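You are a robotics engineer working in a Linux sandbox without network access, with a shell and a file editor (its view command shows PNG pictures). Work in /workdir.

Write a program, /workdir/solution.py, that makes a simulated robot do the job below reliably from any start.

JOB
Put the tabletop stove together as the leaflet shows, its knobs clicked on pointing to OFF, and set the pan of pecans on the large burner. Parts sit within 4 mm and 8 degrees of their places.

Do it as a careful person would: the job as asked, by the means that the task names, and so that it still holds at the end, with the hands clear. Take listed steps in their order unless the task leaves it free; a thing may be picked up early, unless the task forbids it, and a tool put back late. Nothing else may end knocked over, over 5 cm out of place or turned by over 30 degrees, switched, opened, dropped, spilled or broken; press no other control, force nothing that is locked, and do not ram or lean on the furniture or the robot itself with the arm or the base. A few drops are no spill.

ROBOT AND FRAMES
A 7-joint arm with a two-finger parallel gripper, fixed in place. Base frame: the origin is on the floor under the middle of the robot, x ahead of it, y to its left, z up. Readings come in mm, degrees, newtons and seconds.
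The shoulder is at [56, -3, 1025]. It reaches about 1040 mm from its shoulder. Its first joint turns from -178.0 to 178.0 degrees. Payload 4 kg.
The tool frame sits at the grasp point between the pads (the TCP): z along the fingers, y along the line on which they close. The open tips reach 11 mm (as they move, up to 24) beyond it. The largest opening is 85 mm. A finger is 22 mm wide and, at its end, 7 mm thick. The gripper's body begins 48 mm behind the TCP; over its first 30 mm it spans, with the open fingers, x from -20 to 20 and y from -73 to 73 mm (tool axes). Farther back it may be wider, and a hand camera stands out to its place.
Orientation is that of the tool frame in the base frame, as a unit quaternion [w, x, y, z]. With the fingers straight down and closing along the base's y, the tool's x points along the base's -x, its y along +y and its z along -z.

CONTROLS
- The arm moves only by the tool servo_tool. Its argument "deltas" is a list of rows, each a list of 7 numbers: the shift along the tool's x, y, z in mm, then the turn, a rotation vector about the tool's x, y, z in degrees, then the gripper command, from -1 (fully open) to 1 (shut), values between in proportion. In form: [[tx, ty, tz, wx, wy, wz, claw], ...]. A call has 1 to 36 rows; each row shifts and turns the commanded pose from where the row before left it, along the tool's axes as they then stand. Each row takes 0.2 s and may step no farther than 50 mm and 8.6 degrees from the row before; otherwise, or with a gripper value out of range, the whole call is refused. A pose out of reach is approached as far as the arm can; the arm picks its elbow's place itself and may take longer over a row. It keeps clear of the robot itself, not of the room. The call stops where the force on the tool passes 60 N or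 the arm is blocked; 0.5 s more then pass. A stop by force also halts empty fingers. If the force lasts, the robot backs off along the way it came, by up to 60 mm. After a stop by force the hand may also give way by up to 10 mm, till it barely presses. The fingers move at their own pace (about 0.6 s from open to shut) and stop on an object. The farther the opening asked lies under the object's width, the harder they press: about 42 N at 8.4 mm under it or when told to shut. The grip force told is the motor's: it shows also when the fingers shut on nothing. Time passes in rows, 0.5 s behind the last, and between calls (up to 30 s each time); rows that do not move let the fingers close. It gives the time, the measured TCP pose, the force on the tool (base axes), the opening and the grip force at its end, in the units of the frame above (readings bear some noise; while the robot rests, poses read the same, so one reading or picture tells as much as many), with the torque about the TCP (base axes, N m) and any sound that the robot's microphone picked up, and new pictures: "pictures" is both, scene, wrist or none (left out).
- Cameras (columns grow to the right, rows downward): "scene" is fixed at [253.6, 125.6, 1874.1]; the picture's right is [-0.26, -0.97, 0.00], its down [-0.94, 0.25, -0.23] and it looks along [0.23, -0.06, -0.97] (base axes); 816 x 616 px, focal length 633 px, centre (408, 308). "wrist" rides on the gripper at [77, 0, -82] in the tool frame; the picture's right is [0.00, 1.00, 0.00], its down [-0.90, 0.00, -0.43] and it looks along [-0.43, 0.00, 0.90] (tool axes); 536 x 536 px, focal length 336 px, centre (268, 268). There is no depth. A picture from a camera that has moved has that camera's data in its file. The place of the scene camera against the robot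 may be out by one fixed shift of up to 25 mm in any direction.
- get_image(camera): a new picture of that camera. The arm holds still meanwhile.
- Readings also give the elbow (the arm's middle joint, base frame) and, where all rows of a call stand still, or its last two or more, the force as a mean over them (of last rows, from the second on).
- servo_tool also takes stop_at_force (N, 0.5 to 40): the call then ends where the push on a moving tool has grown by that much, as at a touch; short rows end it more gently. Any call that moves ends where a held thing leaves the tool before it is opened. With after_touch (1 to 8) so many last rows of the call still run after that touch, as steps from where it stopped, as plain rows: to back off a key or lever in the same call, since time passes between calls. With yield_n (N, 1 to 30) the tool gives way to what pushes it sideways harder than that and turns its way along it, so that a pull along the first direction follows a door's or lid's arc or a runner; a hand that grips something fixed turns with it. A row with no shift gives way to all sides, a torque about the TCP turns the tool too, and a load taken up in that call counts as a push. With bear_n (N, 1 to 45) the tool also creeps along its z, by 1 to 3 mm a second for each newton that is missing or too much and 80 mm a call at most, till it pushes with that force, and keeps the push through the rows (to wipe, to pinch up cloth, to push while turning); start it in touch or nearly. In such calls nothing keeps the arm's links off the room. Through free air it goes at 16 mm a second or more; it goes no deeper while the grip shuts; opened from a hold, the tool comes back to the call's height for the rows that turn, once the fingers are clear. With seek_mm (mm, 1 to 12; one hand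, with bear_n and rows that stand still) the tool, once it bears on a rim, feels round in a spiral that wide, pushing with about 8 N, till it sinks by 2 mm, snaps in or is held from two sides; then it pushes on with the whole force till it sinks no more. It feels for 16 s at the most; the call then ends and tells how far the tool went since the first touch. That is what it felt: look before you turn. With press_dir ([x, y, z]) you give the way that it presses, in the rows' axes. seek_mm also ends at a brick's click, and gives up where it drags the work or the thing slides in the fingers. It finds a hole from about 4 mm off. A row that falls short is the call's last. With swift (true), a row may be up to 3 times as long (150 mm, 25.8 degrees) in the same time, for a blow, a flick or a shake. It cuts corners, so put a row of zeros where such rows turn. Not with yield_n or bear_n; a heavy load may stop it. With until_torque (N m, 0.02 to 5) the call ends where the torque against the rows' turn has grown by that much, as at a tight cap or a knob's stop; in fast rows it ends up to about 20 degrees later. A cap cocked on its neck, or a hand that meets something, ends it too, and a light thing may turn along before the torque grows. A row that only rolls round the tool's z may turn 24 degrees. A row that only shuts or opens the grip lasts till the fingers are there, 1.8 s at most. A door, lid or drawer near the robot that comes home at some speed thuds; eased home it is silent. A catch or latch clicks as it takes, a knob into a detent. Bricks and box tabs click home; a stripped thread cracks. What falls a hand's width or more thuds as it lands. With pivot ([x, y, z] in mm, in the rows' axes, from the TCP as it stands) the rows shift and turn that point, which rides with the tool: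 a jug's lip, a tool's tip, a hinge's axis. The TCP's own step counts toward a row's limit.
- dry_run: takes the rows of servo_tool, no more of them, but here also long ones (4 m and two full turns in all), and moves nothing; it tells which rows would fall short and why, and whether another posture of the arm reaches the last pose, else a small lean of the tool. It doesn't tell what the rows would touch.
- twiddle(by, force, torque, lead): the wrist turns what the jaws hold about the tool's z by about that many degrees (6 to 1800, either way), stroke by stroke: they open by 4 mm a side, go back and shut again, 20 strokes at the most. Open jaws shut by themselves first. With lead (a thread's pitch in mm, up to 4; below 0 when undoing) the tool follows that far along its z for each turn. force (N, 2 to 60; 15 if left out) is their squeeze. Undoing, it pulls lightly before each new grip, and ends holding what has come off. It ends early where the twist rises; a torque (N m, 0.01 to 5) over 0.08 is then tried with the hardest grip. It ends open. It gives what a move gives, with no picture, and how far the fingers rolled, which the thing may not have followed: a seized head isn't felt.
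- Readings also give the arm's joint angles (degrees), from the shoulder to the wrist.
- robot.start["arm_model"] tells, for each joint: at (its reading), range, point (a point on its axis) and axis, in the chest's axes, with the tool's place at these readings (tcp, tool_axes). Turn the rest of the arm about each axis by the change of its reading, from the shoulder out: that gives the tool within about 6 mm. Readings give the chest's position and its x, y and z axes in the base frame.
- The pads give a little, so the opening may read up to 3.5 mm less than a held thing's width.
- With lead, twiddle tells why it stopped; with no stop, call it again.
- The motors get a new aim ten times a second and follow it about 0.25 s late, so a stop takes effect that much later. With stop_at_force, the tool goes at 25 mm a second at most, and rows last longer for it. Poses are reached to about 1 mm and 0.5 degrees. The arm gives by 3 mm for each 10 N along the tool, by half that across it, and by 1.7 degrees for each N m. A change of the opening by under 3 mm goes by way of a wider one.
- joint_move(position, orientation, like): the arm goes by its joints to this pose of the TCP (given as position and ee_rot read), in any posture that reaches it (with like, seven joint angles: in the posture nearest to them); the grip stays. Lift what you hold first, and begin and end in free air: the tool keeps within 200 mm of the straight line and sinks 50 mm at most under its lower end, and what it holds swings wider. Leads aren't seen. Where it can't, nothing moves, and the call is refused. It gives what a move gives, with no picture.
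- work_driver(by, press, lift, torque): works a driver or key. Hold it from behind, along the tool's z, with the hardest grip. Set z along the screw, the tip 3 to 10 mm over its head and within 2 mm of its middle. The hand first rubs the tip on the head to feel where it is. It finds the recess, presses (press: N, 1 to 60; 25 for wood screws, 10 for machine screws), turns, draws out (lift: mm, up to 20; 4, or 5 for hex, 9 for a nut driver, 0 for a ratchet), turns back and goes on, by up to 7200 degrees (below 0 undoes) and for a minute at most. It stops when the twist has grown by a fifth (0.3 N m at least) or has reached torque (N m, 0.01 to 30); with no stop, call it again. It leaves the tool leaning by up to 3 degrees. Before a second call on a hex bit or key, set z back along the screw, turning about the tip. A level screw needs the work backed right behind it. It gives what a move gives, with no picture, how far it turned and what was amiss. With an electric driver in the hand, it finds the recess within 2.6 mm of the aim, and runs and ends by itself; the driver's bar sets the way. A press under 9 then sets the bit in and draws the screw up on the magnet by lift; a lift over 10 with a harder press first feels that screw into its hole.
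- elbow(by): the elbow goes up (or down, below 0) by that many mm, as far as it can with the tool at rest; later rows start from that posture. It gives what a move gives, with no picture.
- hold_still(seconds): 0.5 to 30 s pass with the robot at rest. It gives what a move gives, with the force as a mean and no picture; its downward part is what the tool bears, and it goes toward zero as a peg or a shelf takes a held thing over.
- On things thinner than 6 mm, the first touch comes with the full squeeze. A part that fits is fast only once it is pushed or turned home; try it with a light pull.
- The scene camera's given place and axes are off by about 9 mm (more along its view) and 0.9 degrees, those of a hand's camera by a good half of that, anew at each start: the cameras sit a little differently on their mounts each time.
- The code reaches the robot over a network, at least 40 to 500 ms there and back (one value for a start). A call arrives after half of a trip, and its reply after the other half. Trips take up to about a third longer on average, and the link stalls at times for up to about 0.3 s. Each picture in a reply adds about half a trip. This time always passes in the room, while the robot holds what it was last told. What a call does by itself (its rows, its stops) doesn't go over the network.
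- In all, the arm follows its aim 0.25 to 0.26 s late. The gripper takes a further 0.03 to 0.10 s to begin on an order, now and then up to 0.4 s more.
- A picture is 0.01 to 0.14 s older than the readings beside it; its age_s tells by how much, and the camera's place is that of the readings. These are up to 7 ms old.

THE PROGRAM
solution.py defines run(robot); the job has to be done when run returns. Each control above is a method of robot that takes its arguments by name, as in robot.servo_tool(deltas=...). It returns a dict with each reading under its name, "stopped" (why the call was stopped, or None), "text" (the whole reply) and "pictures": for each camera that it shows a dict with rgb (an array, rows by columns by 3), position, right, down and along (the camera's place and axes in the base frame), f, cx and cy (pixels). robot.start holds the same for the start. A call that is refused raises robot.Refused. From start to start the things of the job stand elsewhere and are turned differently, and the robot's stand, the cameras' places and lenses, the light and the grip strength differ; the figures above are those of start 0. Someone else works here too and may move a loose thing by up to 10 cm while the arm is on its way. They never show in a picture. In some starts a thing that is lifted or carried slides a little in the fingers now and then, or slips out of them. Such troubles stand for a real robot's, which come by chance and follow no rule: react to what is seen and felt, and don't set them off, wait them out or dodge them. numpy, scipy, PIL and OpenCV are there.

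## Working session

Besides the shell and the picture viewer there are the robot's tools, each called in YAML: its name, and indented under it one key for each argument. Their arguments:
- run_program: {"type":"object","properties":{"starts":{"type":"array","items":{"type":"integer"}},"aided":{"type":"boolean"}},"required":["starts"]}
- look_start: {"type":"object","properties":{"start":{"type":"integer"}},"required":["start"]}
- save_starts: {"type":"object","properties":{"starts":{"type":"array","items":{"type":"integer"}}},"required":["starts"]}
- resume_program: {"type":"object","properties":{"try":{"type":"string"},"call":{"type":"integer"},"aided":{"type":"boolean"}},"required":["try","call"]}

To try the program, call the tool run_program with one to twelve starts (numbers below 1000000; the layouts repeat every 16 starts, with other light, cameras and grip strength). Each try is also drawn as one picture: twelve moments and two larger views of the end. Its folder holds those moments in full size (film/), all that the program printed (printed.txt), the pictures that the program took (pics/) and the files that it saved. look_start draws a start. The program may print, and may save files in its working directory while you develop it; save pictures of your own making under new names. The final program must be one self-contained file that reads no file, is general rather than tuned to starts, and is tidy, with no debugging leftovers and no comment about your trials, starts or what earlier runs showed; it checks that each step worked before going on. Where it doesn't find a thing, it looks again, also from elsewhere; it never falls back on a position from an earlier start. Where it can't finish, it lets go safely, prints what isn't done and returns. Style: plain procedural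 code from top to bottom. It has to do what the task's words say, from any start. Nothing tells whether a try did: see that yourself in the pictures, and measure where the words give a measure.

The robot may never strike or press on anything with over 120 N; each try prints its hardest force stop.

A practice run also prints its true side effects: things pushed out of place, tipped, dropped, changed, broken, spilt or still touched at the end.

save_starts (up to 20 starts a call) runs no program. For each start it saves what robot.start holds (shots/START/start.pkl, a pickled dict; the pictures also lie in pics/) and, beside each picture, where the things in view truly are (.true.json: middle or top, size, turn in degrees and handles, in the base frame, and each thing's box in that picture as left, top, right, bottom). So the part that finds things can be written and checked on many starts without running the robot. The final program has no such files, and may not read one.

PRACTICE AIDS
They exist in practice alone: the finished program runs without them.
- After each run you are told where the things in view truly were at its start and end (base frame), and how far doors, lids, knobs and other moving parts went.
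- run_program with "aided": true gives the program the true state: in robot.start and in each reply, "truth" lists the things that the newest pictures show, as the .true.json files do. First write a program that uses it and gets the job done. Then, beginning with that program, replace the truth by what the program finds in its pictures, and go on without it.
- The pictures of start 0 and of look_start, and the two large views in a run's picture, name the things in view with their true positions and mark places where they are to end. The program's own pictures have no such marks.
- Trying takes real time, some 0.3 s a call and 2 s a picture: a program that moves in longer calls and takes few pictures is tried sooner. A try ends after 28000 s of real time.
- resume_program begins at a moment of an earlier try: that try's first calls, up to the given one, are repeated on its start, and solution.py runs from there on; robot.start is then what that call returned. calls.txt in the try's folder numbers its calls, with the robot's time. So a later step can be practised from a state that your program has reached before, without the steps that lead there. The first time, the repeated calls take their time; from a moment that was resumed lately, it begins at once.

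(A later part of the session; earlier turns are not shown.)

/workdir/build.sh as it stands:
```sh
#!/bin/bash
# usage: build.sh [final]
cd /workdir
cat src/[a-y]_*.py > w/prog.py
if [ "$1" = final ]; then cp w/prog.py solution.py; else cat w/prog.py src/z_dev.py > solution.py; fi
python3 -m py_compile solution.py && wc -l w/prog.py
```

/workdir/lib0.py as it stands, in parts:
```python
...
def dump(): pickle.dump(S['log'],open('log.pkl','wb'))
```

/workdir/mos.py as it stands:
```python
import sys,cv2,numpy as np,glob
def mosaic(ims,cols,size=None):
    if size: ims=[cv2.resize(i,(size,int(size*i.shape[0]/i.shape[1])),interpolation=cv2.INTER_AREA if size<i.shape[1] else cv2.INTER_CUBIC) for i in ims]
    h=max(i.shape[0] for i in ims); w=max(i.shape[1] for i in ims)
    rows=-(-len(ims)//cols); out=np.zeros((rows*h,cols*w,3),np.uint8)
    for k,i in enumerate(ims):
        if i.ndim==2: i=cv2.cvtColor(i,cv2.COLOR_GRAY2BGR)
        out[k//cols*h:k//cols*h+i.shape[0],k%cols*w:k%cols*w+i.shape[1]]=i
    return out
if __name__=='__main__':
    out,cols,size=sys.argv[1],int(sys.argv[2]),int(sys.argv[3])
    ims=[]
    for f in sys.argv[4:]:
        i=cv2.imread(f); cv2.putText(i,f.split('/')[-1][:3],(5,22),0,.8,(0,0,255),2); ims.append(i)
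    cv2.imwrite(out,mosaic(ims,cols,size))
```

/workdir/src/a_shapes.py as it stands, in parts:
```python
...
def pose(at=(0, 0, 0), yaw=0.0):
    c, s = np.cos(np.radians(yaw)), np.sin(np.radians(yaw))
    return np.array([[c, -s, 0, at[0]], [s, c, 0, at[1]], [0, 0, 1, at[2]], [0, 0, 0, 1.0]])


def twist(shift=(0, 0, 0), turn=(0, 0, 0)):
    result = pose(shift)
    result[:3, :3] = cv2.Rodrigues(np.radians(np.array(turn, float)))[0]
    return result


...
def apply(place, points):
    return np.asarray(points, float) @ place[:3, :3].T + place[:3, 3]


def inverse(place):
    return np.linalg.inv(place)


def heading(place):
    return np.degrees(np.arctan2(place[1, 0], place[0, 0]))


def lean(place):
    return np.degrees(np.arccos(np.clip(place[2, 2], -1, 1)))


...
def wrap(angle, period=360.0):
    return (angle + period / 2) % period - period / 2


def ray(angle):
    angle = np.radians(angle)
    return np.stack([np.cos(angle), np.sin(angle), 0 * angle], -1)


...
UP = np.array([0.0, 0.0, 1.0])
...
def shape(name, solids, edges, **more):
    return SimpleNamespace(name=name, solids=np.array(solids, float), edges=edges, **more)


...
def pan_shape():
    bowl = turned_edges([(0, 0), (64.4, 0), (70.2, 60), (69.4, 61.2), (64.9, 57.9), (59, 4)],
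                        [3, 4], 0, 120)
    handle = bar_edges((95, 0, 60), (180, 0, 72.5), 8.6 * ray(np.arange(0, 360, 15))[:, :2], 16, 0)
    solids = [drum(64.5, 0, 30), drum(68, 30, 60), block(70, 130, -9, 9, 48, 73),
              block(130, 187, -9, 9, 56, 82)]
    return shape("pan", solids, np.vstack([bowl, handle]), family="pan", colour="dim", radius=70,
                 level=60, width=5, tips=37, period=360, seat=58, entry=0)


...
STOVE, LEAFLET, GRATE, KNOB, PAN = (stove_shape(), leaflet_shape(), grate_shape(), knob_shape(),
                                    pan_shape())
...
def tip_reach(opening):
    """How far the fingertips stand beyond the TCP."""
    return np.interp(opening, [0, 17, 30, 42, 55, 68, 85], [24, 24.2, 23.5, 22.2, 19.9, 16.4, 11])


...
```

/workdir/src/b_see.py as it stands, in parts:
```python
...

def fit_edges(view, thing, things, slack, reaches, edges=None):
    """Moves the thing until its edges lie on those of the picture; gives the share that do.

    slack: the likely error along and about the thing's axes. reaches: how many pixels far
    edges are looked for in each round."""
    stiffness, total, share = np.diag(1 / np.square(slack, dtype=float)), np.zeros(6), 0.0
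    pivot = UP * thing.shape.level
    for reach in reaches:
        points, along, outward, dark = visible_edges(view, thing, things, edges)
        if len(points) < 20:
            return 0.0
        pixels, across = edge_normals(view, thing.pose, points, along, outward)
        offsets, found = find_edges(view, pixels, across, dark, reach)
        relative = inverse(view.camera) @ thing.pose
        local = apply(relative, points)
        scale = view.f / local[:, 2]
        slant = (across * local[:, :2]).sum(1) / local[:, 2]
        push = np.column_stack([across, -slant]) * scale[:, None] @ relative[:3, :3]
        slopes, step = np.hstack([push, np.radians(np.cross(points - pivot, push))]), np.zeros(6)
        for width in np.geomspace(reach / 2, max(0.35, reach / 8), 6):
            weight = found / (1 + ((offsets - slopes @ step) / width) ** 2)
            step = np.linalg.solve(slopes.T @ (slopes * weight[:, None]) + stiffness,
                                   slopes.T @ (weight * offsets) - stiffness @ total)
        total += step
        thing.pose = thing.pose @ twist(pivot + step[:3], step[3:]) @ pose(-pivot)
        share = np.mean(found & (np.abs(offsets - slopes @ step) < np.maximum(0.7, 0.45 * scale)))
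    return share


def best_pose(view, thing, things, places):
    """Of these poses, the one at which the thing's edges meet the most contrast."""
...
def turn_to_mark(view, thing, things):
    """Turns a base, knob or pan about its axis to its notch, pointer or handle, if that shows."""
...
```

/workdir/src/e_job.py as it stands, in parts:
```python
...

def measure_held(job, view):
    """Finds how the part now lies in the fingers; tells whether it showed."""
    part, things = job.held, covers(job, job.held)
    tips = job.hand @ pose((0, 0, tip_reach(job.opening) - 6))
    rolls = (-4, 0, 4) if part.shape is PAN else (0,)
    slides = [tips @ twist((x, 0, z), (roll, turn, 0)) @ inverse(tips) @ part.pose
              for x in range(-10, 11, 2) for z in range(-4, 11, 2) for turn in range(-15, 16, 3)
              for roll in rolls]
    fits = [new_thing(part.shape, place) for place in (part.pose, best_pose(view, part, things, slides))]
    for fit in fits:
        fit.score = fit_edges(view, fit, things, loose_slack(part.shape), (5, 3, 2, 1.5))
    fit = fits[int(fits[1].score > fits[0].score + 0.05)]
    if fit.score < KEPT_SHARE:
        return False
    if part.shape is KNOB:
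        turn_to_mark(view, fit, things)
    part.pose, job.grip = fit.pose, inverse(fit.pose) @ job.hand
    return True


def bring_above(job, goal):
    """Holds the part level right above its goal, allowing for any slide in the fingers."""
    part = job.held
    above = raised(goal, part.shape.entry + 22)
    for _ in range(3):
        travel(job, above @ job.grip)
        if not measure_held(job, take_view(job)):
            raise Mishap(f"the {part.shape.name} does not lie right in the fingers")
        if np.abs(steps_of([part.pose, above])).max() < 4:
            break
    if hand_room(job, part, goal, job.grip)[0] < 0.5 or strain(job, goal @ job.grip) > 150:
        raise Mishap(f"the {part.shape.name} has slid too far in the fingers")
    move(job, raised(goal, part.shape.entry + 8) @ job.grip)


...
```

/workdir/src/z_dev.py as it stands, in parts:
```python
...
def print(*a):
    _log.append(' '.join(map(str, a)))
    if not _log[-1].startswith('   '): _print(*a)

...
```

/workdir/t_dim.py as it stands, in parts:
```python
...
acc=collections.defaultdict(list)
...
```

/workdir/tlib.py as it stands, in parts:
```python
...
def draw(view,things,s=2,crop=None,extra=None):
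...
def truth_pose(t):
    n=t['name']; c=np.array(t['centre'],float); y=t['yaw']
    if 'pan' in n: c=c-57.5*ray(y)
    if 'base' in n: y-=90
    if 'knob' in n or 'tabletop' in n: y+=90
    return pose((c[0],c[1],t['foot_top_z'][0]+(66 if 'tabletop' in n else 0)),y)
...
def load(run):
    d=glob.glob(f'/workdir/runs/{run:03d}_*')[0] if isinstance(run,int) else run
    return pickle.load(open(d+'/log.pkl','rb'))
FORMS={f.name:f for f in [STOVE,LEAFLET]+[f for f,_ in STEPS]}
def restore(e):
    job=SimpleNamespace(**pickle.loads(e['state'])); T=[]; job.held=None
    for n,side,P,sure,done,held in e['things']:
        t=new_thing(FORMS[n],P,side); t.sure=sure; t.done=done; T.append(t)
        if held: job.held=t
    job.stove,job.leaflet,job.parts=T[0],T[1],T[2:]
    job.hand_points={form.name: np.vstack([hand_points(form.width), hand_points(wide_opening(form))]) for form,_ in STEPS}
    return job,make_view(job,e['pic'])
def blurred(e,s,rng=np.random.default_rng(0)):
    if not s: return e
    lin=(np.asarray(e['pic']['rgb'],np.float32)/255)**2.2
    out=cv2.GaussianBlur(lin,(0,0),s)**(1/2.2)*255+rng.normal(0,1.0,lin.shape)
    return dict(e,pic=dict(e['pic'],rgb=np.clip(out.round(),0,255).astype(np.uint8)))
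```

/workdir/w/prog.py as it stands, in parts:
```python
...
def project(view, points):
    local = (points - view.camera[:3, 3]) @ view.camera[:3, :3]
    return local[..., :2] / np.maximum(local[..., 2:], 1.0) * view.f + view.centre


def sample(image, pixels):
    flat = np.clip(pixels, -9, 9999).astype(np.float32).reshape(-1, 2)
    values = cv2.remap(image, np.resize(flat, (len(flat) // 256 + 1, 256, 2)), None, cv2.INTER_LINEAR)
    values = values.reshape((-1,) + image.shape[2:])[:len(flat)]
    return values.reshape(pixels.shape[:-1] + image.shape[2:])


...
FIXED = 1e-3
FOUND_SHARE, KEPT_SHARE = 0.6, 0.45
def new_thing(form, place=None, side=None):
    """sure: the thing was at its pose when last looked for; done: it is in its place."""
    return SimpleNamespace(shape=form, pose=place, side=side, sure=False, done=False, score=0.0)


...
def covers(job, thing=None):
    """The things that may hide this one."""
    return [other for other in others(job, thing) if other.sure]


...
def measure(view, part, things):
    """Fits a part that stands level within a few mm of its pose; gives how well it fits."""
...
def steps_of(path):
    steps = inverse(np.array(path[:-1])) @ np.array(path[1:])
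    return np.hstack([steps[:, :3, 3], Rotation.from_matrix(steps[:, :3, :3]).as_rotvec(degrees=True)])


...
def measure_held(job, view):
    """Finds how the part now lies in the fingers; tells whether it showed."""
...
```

View /workdir/w/o.png

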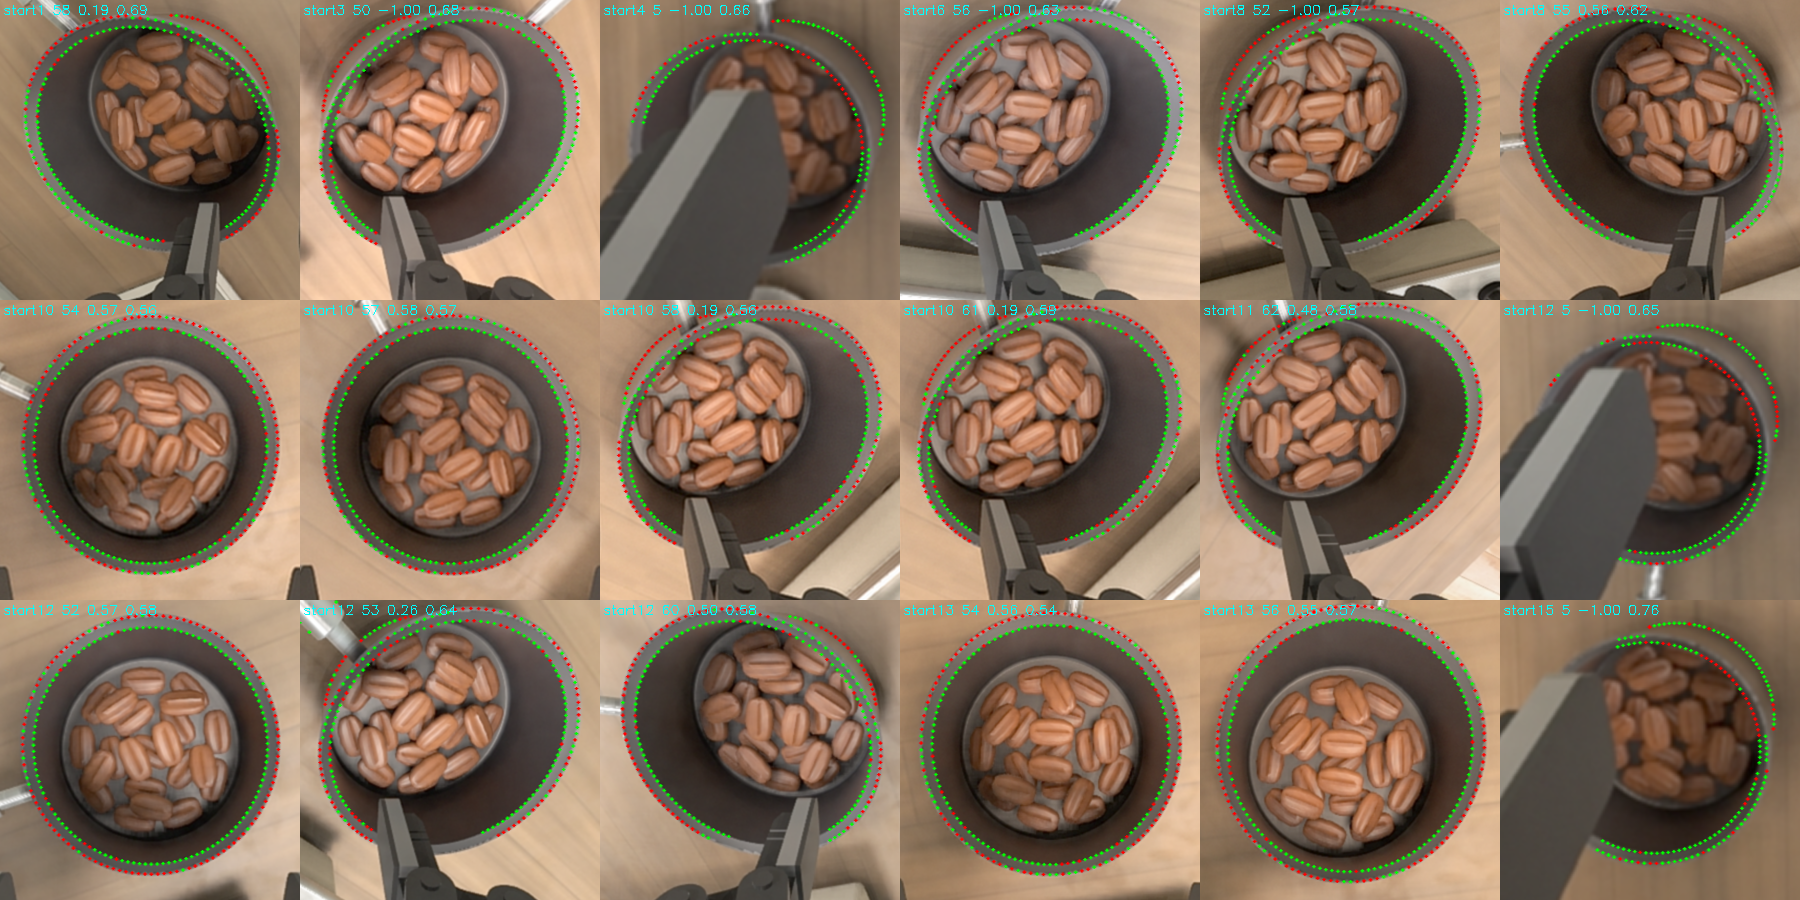

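```bash
cd /workdir && cat > t_rim.py <<'E'
from tlib import *
ims=[]
for d,i in [('011_start13',54),('011_start12',52),('011_start12',53),('011_start12',54),('010_start1',59),('011_start13',59)]:
    e=load('runs/'+d)['views'][i]; job,v=restore(e); pan=job.parts[-1]
    if job.held: measure_held(job,v)
    else: measure(v,pan,[job.stove])
    a=np.arange(0,360,.3); r=np.arange(74,58,-.1)
    P=r[:,None,None]*ray(a)[None]+UP*60
    im=sample(v.rgb,project(v,apply(pan.pose,P))).clip(0,255); im=(255*(im/255)**.7).astype(np.uint8)[...,::-1].copy()
    for rr in (60,65,70): im[int((74-rr)*10),::12]=(0,0,255)
    ims.append(im)
cv2.imwrite('w/o.png',np.vstack(ims))
E
python3 t_rim.py
```

```text
(no output)
```

View /workdir/w/o.png

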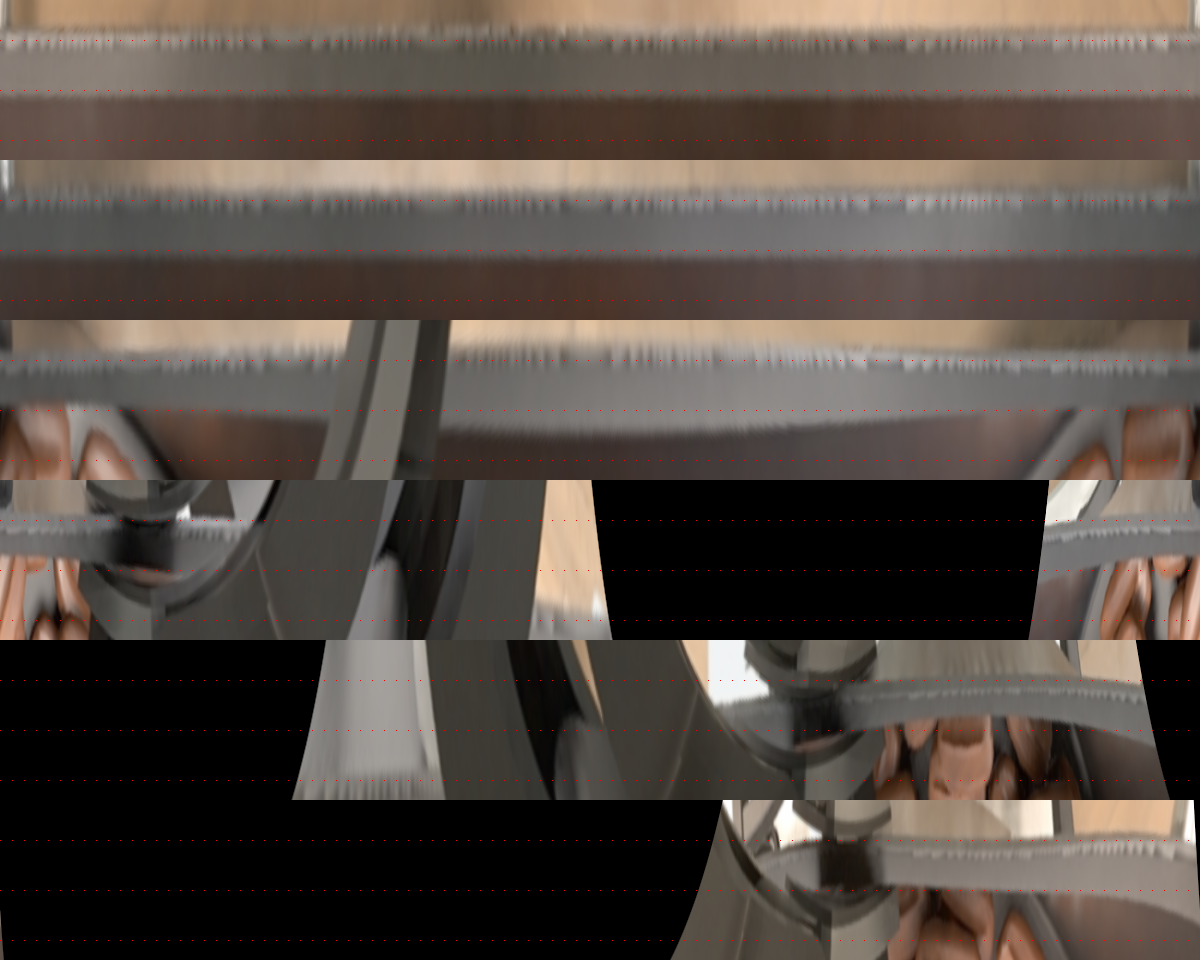

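```bash
cd /workdir && python3 - <<'E'
p='src/a_shapes.py'; s=open(p).read()
s=s.replace('''[(0, 0), (64.4, 0), (70.2, 60), (69.4, 61.2), (64.9, 57.9), (59, 4)],
                        [3, 4], 0, 120)''','''[(0, 0), (64.7, 0), (71, 59.4), (69.9, 60.9), (64.9, 57.9), (59, 4)],
                        [2, 4], 0, 120)''')
open(p,'w').write(s)
p='src/b_see.py'; s=open(p).read()
s=s.replace('''def fit_edges(view, thing, things, slack, reaches, edges=None):''','''def fit_edges(view, thing, things, slack, reaches, edges=None, frame=None):''')
s=s.replace('''    slack: the likely error along and about the thing's axes. reaches: how many pixels far
    edges are looked for in each round."""''','''    slack: the likely error along and about the axes of the frame, which is given in the
    thing's own. reaches: how many pixels far edges are looked for in each round."""''')
s=s.replace('''    pivot = UP * thing.shape.level
''','''    frame = pose(UP * thing.shape.level) if frame is None else frame
''')
s=s.replace('''* scale[:, None] @ relative[:3, :3]
        slopes, step = np.hstack([push, np.radians(np.cross(points - pivot, push))]), np.zeros(6)
''','''* scale[:, None] @ (relative @ frame)[:3, :3]
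        turn = np.radians(np.cross(apply(inverse(frame), points), push))
        slopes, step = np.hstack([push, turn]), np.zeros(6)
''')
s=s.replace('''thing.pose @ twist(pivot + step[:3], step[3:]) @ pose(-pivot)''','''thing.pose @ frame @ twist(step[:3], step[3:]) @ inverse(frame)''')
open(p,'w').write(s)
E
./build.sh; python3 t_dim.py pan; cat > mkheld.py <<'E'
from tlib import *
H=[]
for d in sorted(glob.glob('runs/0[1-9]*_*')):
    if not glob.glob(d+'/log.pkl'): continue
    for i,e in enumerate(load(d)['views']):
        if e['truth'] and 'bring_above' in e['caller'] and any(t[5] for t in e['things']): H.append((d[5:],i,e))
pickle.dump(H,open('w/held.pkl','wb')); print(len(H))
E
python3 mkheld.py; cat > t_held.py <<'E'
from tlib import *
import collections
H=pickle.load(open('w/held.pkl','rb')); fam=sys.argv[2:]; acc=collections.defaultdict(list); ims=[]
MID={'base':(0,0,13),'ring':(0,0,9),'cap':(0,0,7.5),'grate':(0,0,29),'knob':(0,0,12),'pan':(57.5,0,41)}
for d,i,e in H:
    n=[t[0] for t in e['things'] if t[5]][0]
    if FORMS[n].family not in fam: continue
    job,v=restore(blurred(e,float(sys.argv[1]) if d[-2:] not in('10','t8','t7') else 0)); part=job.held; P0=part.pose
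    ok=measure_held(job,v)
    c=apply(part.pose,MID[part.shape.family]); t=min([t for t in e['truth'] if t['name'].endswith(n)],key=lambda t:np.linalg.norm(c-t['centre']))
    err=c-t['centre']; per=part.shape.period; ye=wrap(heading(part.pose)-heading(truth_pose(t)),per) if per else 0
    tips=job.hand@pose((0,0,tip_reach(job.opening)-6)); sl=steps_of([tips,part.pose@inverse(P0)@tips])[0]
    row=[ok,part.score,*err,ye,lean(part.pose)-t['tilt']]; acc[n].append(row)
    if not ok or abs(err).max()>2.2 or abs(ye)>2.5 or abs(row[-1])>1.8 or part.score<.55 or fam==['pan']:
        print(d,i,n,ok,f'{part.score:.2f}','err',err.round(1),f'yaw {ye:.1f} lean {lean(part.pose):.1f}/{t["tilt"]}','slide',sl.round(1))
        im=draw(v,[part],2); cv2.putText(im,f'{d} {i}',(8,30),0,1,(0,255,0),2); ims.append(im)
for n,a in acc.items():
    a=np.array(a,float); print(n,len(a),'score',np.percentile(a[:,1],[0,10,50]),'mean',a[:,2:].mean(0).round(1),'max',abs(a[:,2:]).max(0).round(1))
if ims: cv2.imwrite('w/o.png',mosaic(ims[:12],4,480))
E
python3 - <<'E'
p='/workdir/src/e_job.py'; s=open(p).read()
a=s.index('def measure_held'); b=s.index('def bring_above')
s=s[:a]+'''def measure_held(job, view):
    """Finds how the part now lies in the fingers; tells whether it showed."""
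    part, things = job.held, covers(job, job.held)
    pads = job.hand @ pose((0, 0, tip_reach(job.opening) - 6))
    sags = np.arange(-9, 10, 3) if part.shape is PAN else (0,)
    slides = [pads @ twist((x, 0, z), (sag, turn, 0)) @ inverse(pads) @ part.pose
              for x in range(-10, 11, 2) for z in range(-4, 11, 2) for turn in range(-15, 16, 3)
              for sag in sags]
    fits = [new_thing(part.shape, place) for place in (part.pose, best_pose(view, part, things, slides))]
    for fit in fits:
        slack = (4, 1, 4, 4 if part.shape is PAN else 1.5, 4, 2 if part.shape.radius > 50 else FIXED)
        fit.score = fit_edges(view, fit, things, slack, (5, 3, 2, 1.5), frame=inverse(fit.pose) @ pads)
    fit = fits[int(fits[1].score > fits[0].score + 0.05)]
    part.score = fit.score
    if fit.score < KEPT_SHARE:
        return False
    if part.shape is KNOB:
        turn_to_mark(view, fit, things)
    part.pose, job.grip = fit.pose, inverse(fit.pose) @ job.hand
    return True


'''+s[b:]
open(p,'w').write(s)
E
./build.sh; python3 t_held.py 0 pan
```

```text
1226 w/prog.py

 ('pan', 64.7, 0.0) |mid near +0.21±0.7
 ('pan', 64.9, 57.9) |mid far -0.01±0.1 |mid near -0.07±1.0 |mid side -0.05±0.2 |top all -0.09±0.1
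 ('pan', 69.9, 60.9) |mid far +0.36±0.4
 ('pan', 71.0, 59.4) |mid far -0.48±0.4 |mid near -0.20±0.8 |mid side -0.28±0.4 |top all -0.11±0.3
 ('pan', 99.0, -1.0) |mid far -0.10±0.2 |mid near -0.12±0.2 |mid side -0.03±0.1 |top all -0.01±0.2192
1228 w/prog.py
010_start1 59 pan True 0.56 err [ 1.2 -0.6  6.4] yaw 0.5 lean 2.7/3 slide [ 0.4  2.7 -6.1 -2.7 -0.5 -0. ]
010_start1 60 pan True 0.55 err [ 1.9 -1.6  5.9] yaw 0.4 lean 0.6/1 slide [ 0.1 -0.2 -0.9 -0.5  0.1  0. ]
010_start1 61 pan True 0.64 err [ 0.5 -0.3  0.2] yaw -0.6 lean 1.4/1 slide [-2.5 -1.5  4.4 -1.4 -0.1  0.1]
010_start1 62 pan True 0.71 err [-0.3 -0.3  0.1] yaw -0.6 lean 1.3/1 slide [-0.1 -0.5  0.  -0.3  0.1  0. ]
010_start2 58 pan True 0.58 err [-2.7  0.9 -4. ] yaw -3.5 lean 4.0/3 slide [ 2.8 -0.9  2.1  4.2  0.1 -0.3]
010_start2 59 pan True 0.58 err [-3.6  0.3 -6.1] yaw -3.7 lean 0.9/1 slide [-0.2  0.5  0.8  0.8 -0.1  0.1]
010_start3 51 pan True 0.60 err [-1.5  1.7  0.7] yaw 1.6 lean 3.3/4 slide [-0.9 -1.9  0.9  3.2  0.3  0.3]
010_start4 51 pan True 0.46 err [-5.4  3.1 -4.7] yaw 3.5 lean 10.1/3 slide [ 5.9 -0.8 -3.6 -8.  -6.2 -0.3]
010_start4 52 pan True 0.60 err [-3.4  0.5 -2.9] yaw 2.8 lean 1.2/2 slide [-0.2  0.2 -1.5 -1.1 -0.5 -0. ]
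010_start5 59 pan True 0.62 err [-0.2  0.3  0.4] yaw 1.9 lean 4.2/5 slide [ 1.5  2.3  0.2 -3.9 -0.9  0.3]
010_start5 60 pan True 0.66 err [-1.  -0.1  0.2] yaw 2.3 lean 0.1/0 slide [-0.3 -0.3  0.2 -0.1  0.2 -0.1]
010_start6 57 pan True 0.53 err [ 0.6 -1.3 -2.1] yaw -0.6 lean 4.8/3 slide [-0.7 -0.7  2.5  4.8  0.9 -0.2]
010_start6 58 pan True 0.60 err [ 2.  -1.2 -4.1] yaw -0.6 lean 0.1/1 slide [-0.1  0.2 -0.5  0.2 -0.1  0. ]
010_start7 51 pan True 0.62 err [1.9 0.9 6.2] yaw -1.0 lean 3.2/4 slide [ 1.5  1.4 -6.5 -3.1 -0.8  0.4]
010_start7 52 pan True 0.58 err [-0.3  0.9  0.6] yaw -0.9 lean 0.3/0 slide [ 0.3 -0.2 -0.  -0.1  0.1 -0.4]
010_start8 53 pan False 0.44 err [ 2.2 -1.   4. ] yaw -1.0 lean 0.2/4 slide [ 0.  0.  0.  0.  0. -0.]
010_start8 56 pan True 0.65 err [0.4 0.4 0.8] yaw -0.1 lean 3.7/3 slide [-0.9  0.8 -1.7 -3.6  0.3  0.3]
010_start8 57 pan True 0.65 err [ 0.6 -0.   0.1] yaw -0.1 lean 0.3/0 slide [ 0.1 -0.2  0.1 -0.2  0.1  0. ]
011_start10 56 pan False 0.44 err [ 0.4 -3.3  2.8] yaw -0.8 lean 0.3/4 slide [ 0.  0.  0. -0.  0.  0.]
011_start10 59 pan False 0.38 err [ 1.9 -2.8  4. ] yaw -1.3 lean 0.4/4 slide [-0. -0.  0.  0. -0.  0.]
011_start10 62 pan True 0.49 err [ 1.9 -3.5 -1.4] yaw -3.3 lean 5.5/4 slide [ 0.6 -0.8  2.1  5.6  0.3  0.4]
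011_start11 59 pan False 0.31 err [-3.5 -1.3  2.8] yaw 2.0 lean 0.3/4 slide [-0.  0.  0. -0.  0. -0.]
011_start11 60 pan True 0.50 err [-3.  -0.2 -2.8] yaw 1.5 lean 0.8/2 slide [-0.1 -0.5 -0.2 -0.4 -0.5  0.1]
011_start11 63 pan False 0.38 err [ 0.8 -2.3  4.6] yaw -0.6 lean 0.3/4 slide [-0.  0.  0. -0.  0. -0.]
011_start11 64 pan True 0.61 err [0.2 0.4 1.7] yaw -0.6 lean 0.6/1 slide [ 0.1  0.1 -0.6  0.6 -0.2  0. ]
011_start12 54 pan True 0.50 err [ 0.2 -1.8  2.3] yaw 0.2 lean 1.5/3 slide [ 0.3 -0.6  0.1 -1.1  0.8  0.2]
011_start12 55 pan True 0.64 err [0.7 1.  5.9] yaw -0.1 lean 2.0/2 slide [ 0.2 -1.  -3.9  2.  -0.8  0.2]
011_start12 56 pan True 0.64 err [-0.9 -0.4 -0. ] yaw -0.1 lean 2.8/3 slide [-1.5 -0.5  2.9  2.2 -0.5  0.1]
011_start12 61 pan True 0.59 err [ 2.1 -2.8  5.9] yaw -1.7 lean 3.1/3 slide [-0.7  2.2 -6.4 -3.  -0.5 -0.2]
011_start12 62 pan True 0.67 err [ 1.7 -1.5  0.3] yaw -2.6 lean 0.5/0 slide [-0.  -0.  -1.  -0.4  0.2 -0. ]
011_start13 59 pan True 0.78 err [ 5.4 -2.3  0.4] yaw -6.4 lean 3.2/3 slide [-6.1  0.3 -2.2 -3.7  1.   0.5]
011_start13 60 pan True 0.72 err [ 3.1 -0.7 -1. ] yaw -4.4 lean 8.3/7 slide [-3.2  0.8  6.5 -4.8  7.8  0. ]
011_start13 61 pan True 0.66 err [ 0.8 -2.1  1.4] yaw -4.0 lean 8.2/6 slide [-2.6  0.5 -1.1 -4.  -7.1 -0.3]
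011_start13 62 pan True 0.69 err [ 2.2 -1.7  0.5] yaw -3.8 lean 7.5/8 slide [-2.1  0.6  4.6 -3.5  6.7 -1. ]
011_start13 63 pan True 0.67 err [ 1.1 -0.4 -0.9] yaw -1.8 lean 4.4/5 slide [-4.2  1.3  7.  -3.1  0.5 -2.2]
011_start13 64 pan True 0.69 err [ 0.1 -0.1 -0.2] yaw -0.3 lean 0.9/0 slide [-0.2 -0.6  2.9  0.8  0.9 -0.5]
011_start15 55 pan True 0.59 err [ 1.4 -0.4  6.1] yaw -0.8 lean 2.2/4 slide [ 0.4  1.  -3.5 -2.2 -0.3  0.1]
011_start15 56 pan True 0.54 err [0.1 0.9 1.1] yaw -1.2 lean 0.4/0 slide [-0.4 -0.7  0.  -0.2  0.  -0.1]
011_start9 54 pan False 0.45 err [-2.6 -0.5  1.2] yaw 1.0 lean 0.2/3 slide [ 0. -0. -0. -0.  0.  0.]
pan 39 score [0.31 0.44 0.6 ] mean [ 0.2 -0.6  0.9 -0.7 -0.3] max [5.4 3.5 6.4 6.4 7.1]
```

View /workdir/w/o.png

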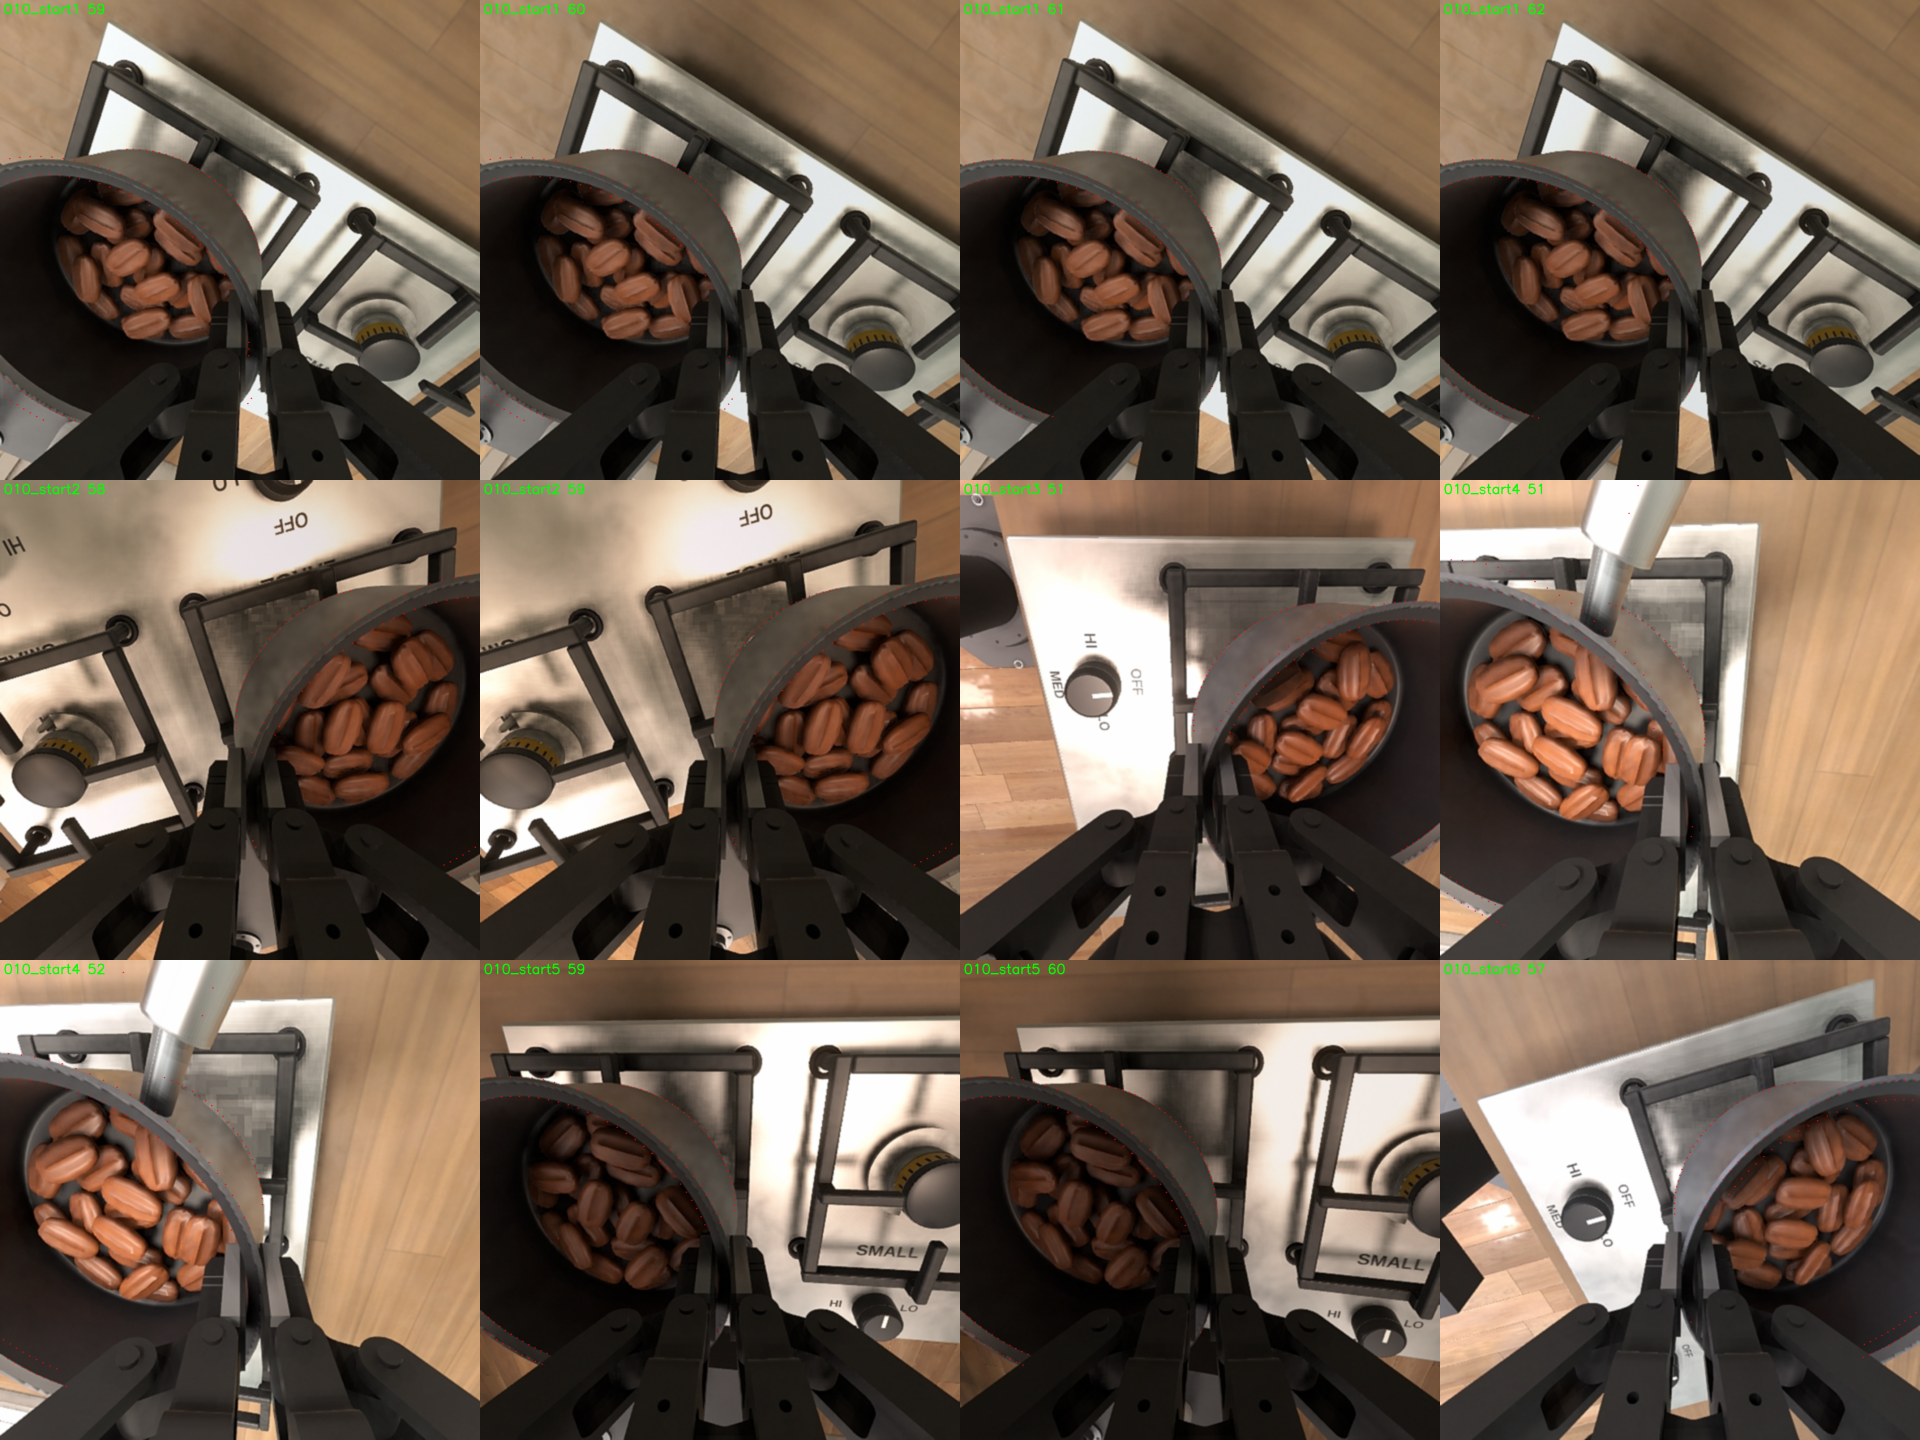

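```bash
cd /workdir && python3 - <<'E'
p='/workdir/src/e_job.py'; s=open(p).read()
a=s.index('def measure_held'); b=s.index('def bring_above')
s=s[:a]+'''def measure_held(job, view):
    """Finds how the part now lies in the fingers; tells whether it showed."""
    part, things = job.held, covers(job, job.held)
    pads = job.hand @ pose((0, 0, tip_reach(job.opening) - 6))
    slides = [pads @ twist((x, 0, z), (0, turn, 0)) @ inverse(pads) @ part.pose
              for x in range(-12, 13, 2) for z in range(-4, 11, 2) for turn in range(-18, 19, 3)]
    slack = (4, 1, 4, 1.5, 4, 2 if part.shape is GRATE else FIXED)
    fits = [new_thing(part.shape, place) for place in (part.pose, best_pose(view, part, things, slides))]
    for fit in fits:
        fit.score = fit_edges(view, fit, things, slack, (5, 3, 2, 1.5), frame=inverse(fit.pose) @ pads)
    fit = fits[int(fits[1].score > fits[0].score + 0.05)]
    part.score = fit.score
    if fit.score < KEPT_SHARE:
        return False
    if part.shape is KNOB:
        turn_to_mark(view, fit, things)
    part.pose, job.grip = fit.pose, inverse(fit.pose) @ job.hand
    return True


'''+s[b:]
open(p,'w').write(s)
E
./build.sh; python3 t_held.py 0 base ring cap grate knob; cp w/o.png w/o2.png; echo; python3 t_held.py 1.0 base ring cap grate knob | tail -8; python3 t_bad.py 'small flame ring' 12
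```

```text
1226 w/prog.py
010_start1 33 small burner cap True 0.89 err [ 0.6 -0.6 -0.3] yaw 0.0 lean 2.1/0 slide [ 0.4  1.1 -0.7 -0.5  1.8 -0. ]
010_start2 18 small burner base True 0.86 err [1.1 0.2 0.4] yaw -4.5 lean 0.7/1 slide [ 1.   0.1  0.6 -0.3  0.7  0. ]
010_start2 53 knob True 0.79 err [ 1.  -0.1  1.3] yaw 3.0 lean 0.7/0 slide [ 0.6  0.1 -0.6 -0.6 -0.4 -4.5]
010_start2 54 knob True 0.81 err [0.9 0.3 0.7] yaw 2.6 lean 0.7/1 slide [ 0.3  0.1 -0.3  0.1 -0.7 -0.2]
010_start4 46 knob True 0.83 err [ 1.1 -0.1 -0.5] yaw -2.6 lean 0.8/0 slide [ 0.2  0.6 -0.1 -0.7 -0.5  5.1]
010_start4 47 knob True 0.82 err [ 0.7  0.2 -0.8] yaw -2.9 lean 0.8/1 slide [ 0.6 -0.1 -0.2  0.  -0.8  0.7]
010_start5 11 large burner base True 0.93 err [ 0.2 -1.3  0.5] yaw -3.6 lean 0.9/1 slide [ 2.   0.3  2.1 -0.2 -0.9 -0. ]
010_start5 50 knob True 0.73 err [ 0.7 -0.5  0.6] yaw -4.2 lean 1.9/0 slide [ 0.3  0.3 -0.1  0.  -1.8  3.7]
010_start6 33 small burner cap True 0.91 err [ 0.1 -0.1  2.5] yaw 0.0 lean 2.2/0 slide [ 0.7  0.2 -1.3 -0.3  2.1 -0. ]
010_start7 43 knob True 0.77 err [-1.   0.5 -2.5] yaw -0.6 lean 1.3/0 slide [-1.5 -0.4  2.1  0.3  1.   2.5]
011_start11 54 knob True 0.61 err [ 0.1  1.4 -0.2] yaw 4.2 lean 0.2/0 slide [-0.7 -0.9  1.  -0.1  0.3 -6. ]
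011_start11 55 knob True 0.61 err [-0.1  1.  -0.1] yaw 3.6 lean 0.8/1 slide [ 0.2  0.1 -0.4 -0.  -0.6 -1.1]
011_start12 49 knob True 0.58 err [-1.2 -0.6 -1.5] yaw 2.7 lean 0.2/0 slide [-0.3  0.7  1.2 -0.3  0.3 -5.1]
011_start13 52 knob True 0.75 err [-1.1 -0.2 -0. ] yaw 4.2 lean 0.8/0 slide [-0.2  0.8 -0.3 -0.7 -0.8 -3.2]
011_start15 11 large burner base True 0.90 err [-0.6  1.6  0.8] yaw 4.0 lean 0.1/0 slide [-0.6 -1.   1.7  0.1  0.1 -0. ]
011_start15 39 grate False 0.44 err [ 0.  -2.4  7.9] yaw 0.0 lean 0.4/5 slide [ 0.  0.  0. -0.  0.  0.]
011_start9 31 small burner cap True 0.79 err [ 0.5 -1.6  1.9] yaw 0.0 lean 2.0/0 slide [ 1.   1.  -1.7 -0.3  2.1  0. ]
large burner base 15 score [0.82 0.84 0.89] mean [-0.3 -0.  -0.   0.  -0. ] max [1.3 1.6 1.1 4.  0.5]
small burner base 14 score [0.76 0.79 0.88] mean [-0.4  0.1  0.  -0.4 -0.1] max [1.3 1.5 1.1 4.5 0.5]
large flame ring 14 score [0.74 0.8  0.83] mean [-0.1 -0.1  0.   0.   0.1] max [1.1 1.7 0.7 0.  0.5]
small flame ring 14 score [0.67 0.77 0.86] mean [-0.2  0.1  0.1  0.  -0.1] max [1.  1.4 1.  0.  0.5]
large burner cap 14 score [0.7  0.77 0.82] mean [-0.1 -0.1  0.4  0.   0.6] max [1.3 1.2 1.8 0.  1.7]
small burner cap 14 score [0.75 0.77 0.84] mean [0.2 0.1 0.9 0.  1.3] max [1.5 1.7 2.5 0.  2.2]
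grate 32 score [0.44 0.75 0.82] mean [-0.2 -0.1  0.3  0.  -0.1] max [1.2 2.4 7.9 0.7 4.6]
knob 36 score [0.58 0.64 0.73] mean [-0.   0.   0.2  0.   0.6] max [1.5 1.7 2.5 4.2 1.9]

large burner base 15 score [0.76 0.78 0.84] mean [-0.3 -0.  -0.1  0.  -0. ] max [1.3 1.6 1.2 4.  0.5]
small burner base 14 score [0.69 0.72 0.82] mean [-0.5  0.1 -0.1 -0.4 -0.1] max [1.4 1.5 1.  4.5 0.5]
large flame ring 14 score [0.65 0.7  0.75] mean [-0.1 -0.1 -0.1  0.   0.1] max [1.1 1.7 0.7 0.  0.7]
small flame ring 14 score [0.66 0.69 0.79] mean [-0.2  0.1 -0.   0.  -0.1] max [1.  1.4 1.1 0.  0.5]
large burner cap 14 score [0.56 0.71 0.78] mean [-0.2 -0.1  0.3  0.   0.7] max [1.2 1.2 1.5 0.  1.6]
small burner cap 14 score [0.63 0.68 0.78] mean [0.1 0.2 0.8 0.  1.3] max [1.5 1.6 2.2 0.  2.2]
grate 32 score [0.4  0.69 0.77] mean [-0.2 -0.1  0.3  0.  -0.1] max [1.2 2.4 7.9 0.7 4.6]
knob 36 score [0.49 0.58 0.7 ] mean [-0.1  0.   0.   0.1  0.6] max [1.5 1.8 2.5 4.6 1.7]
```

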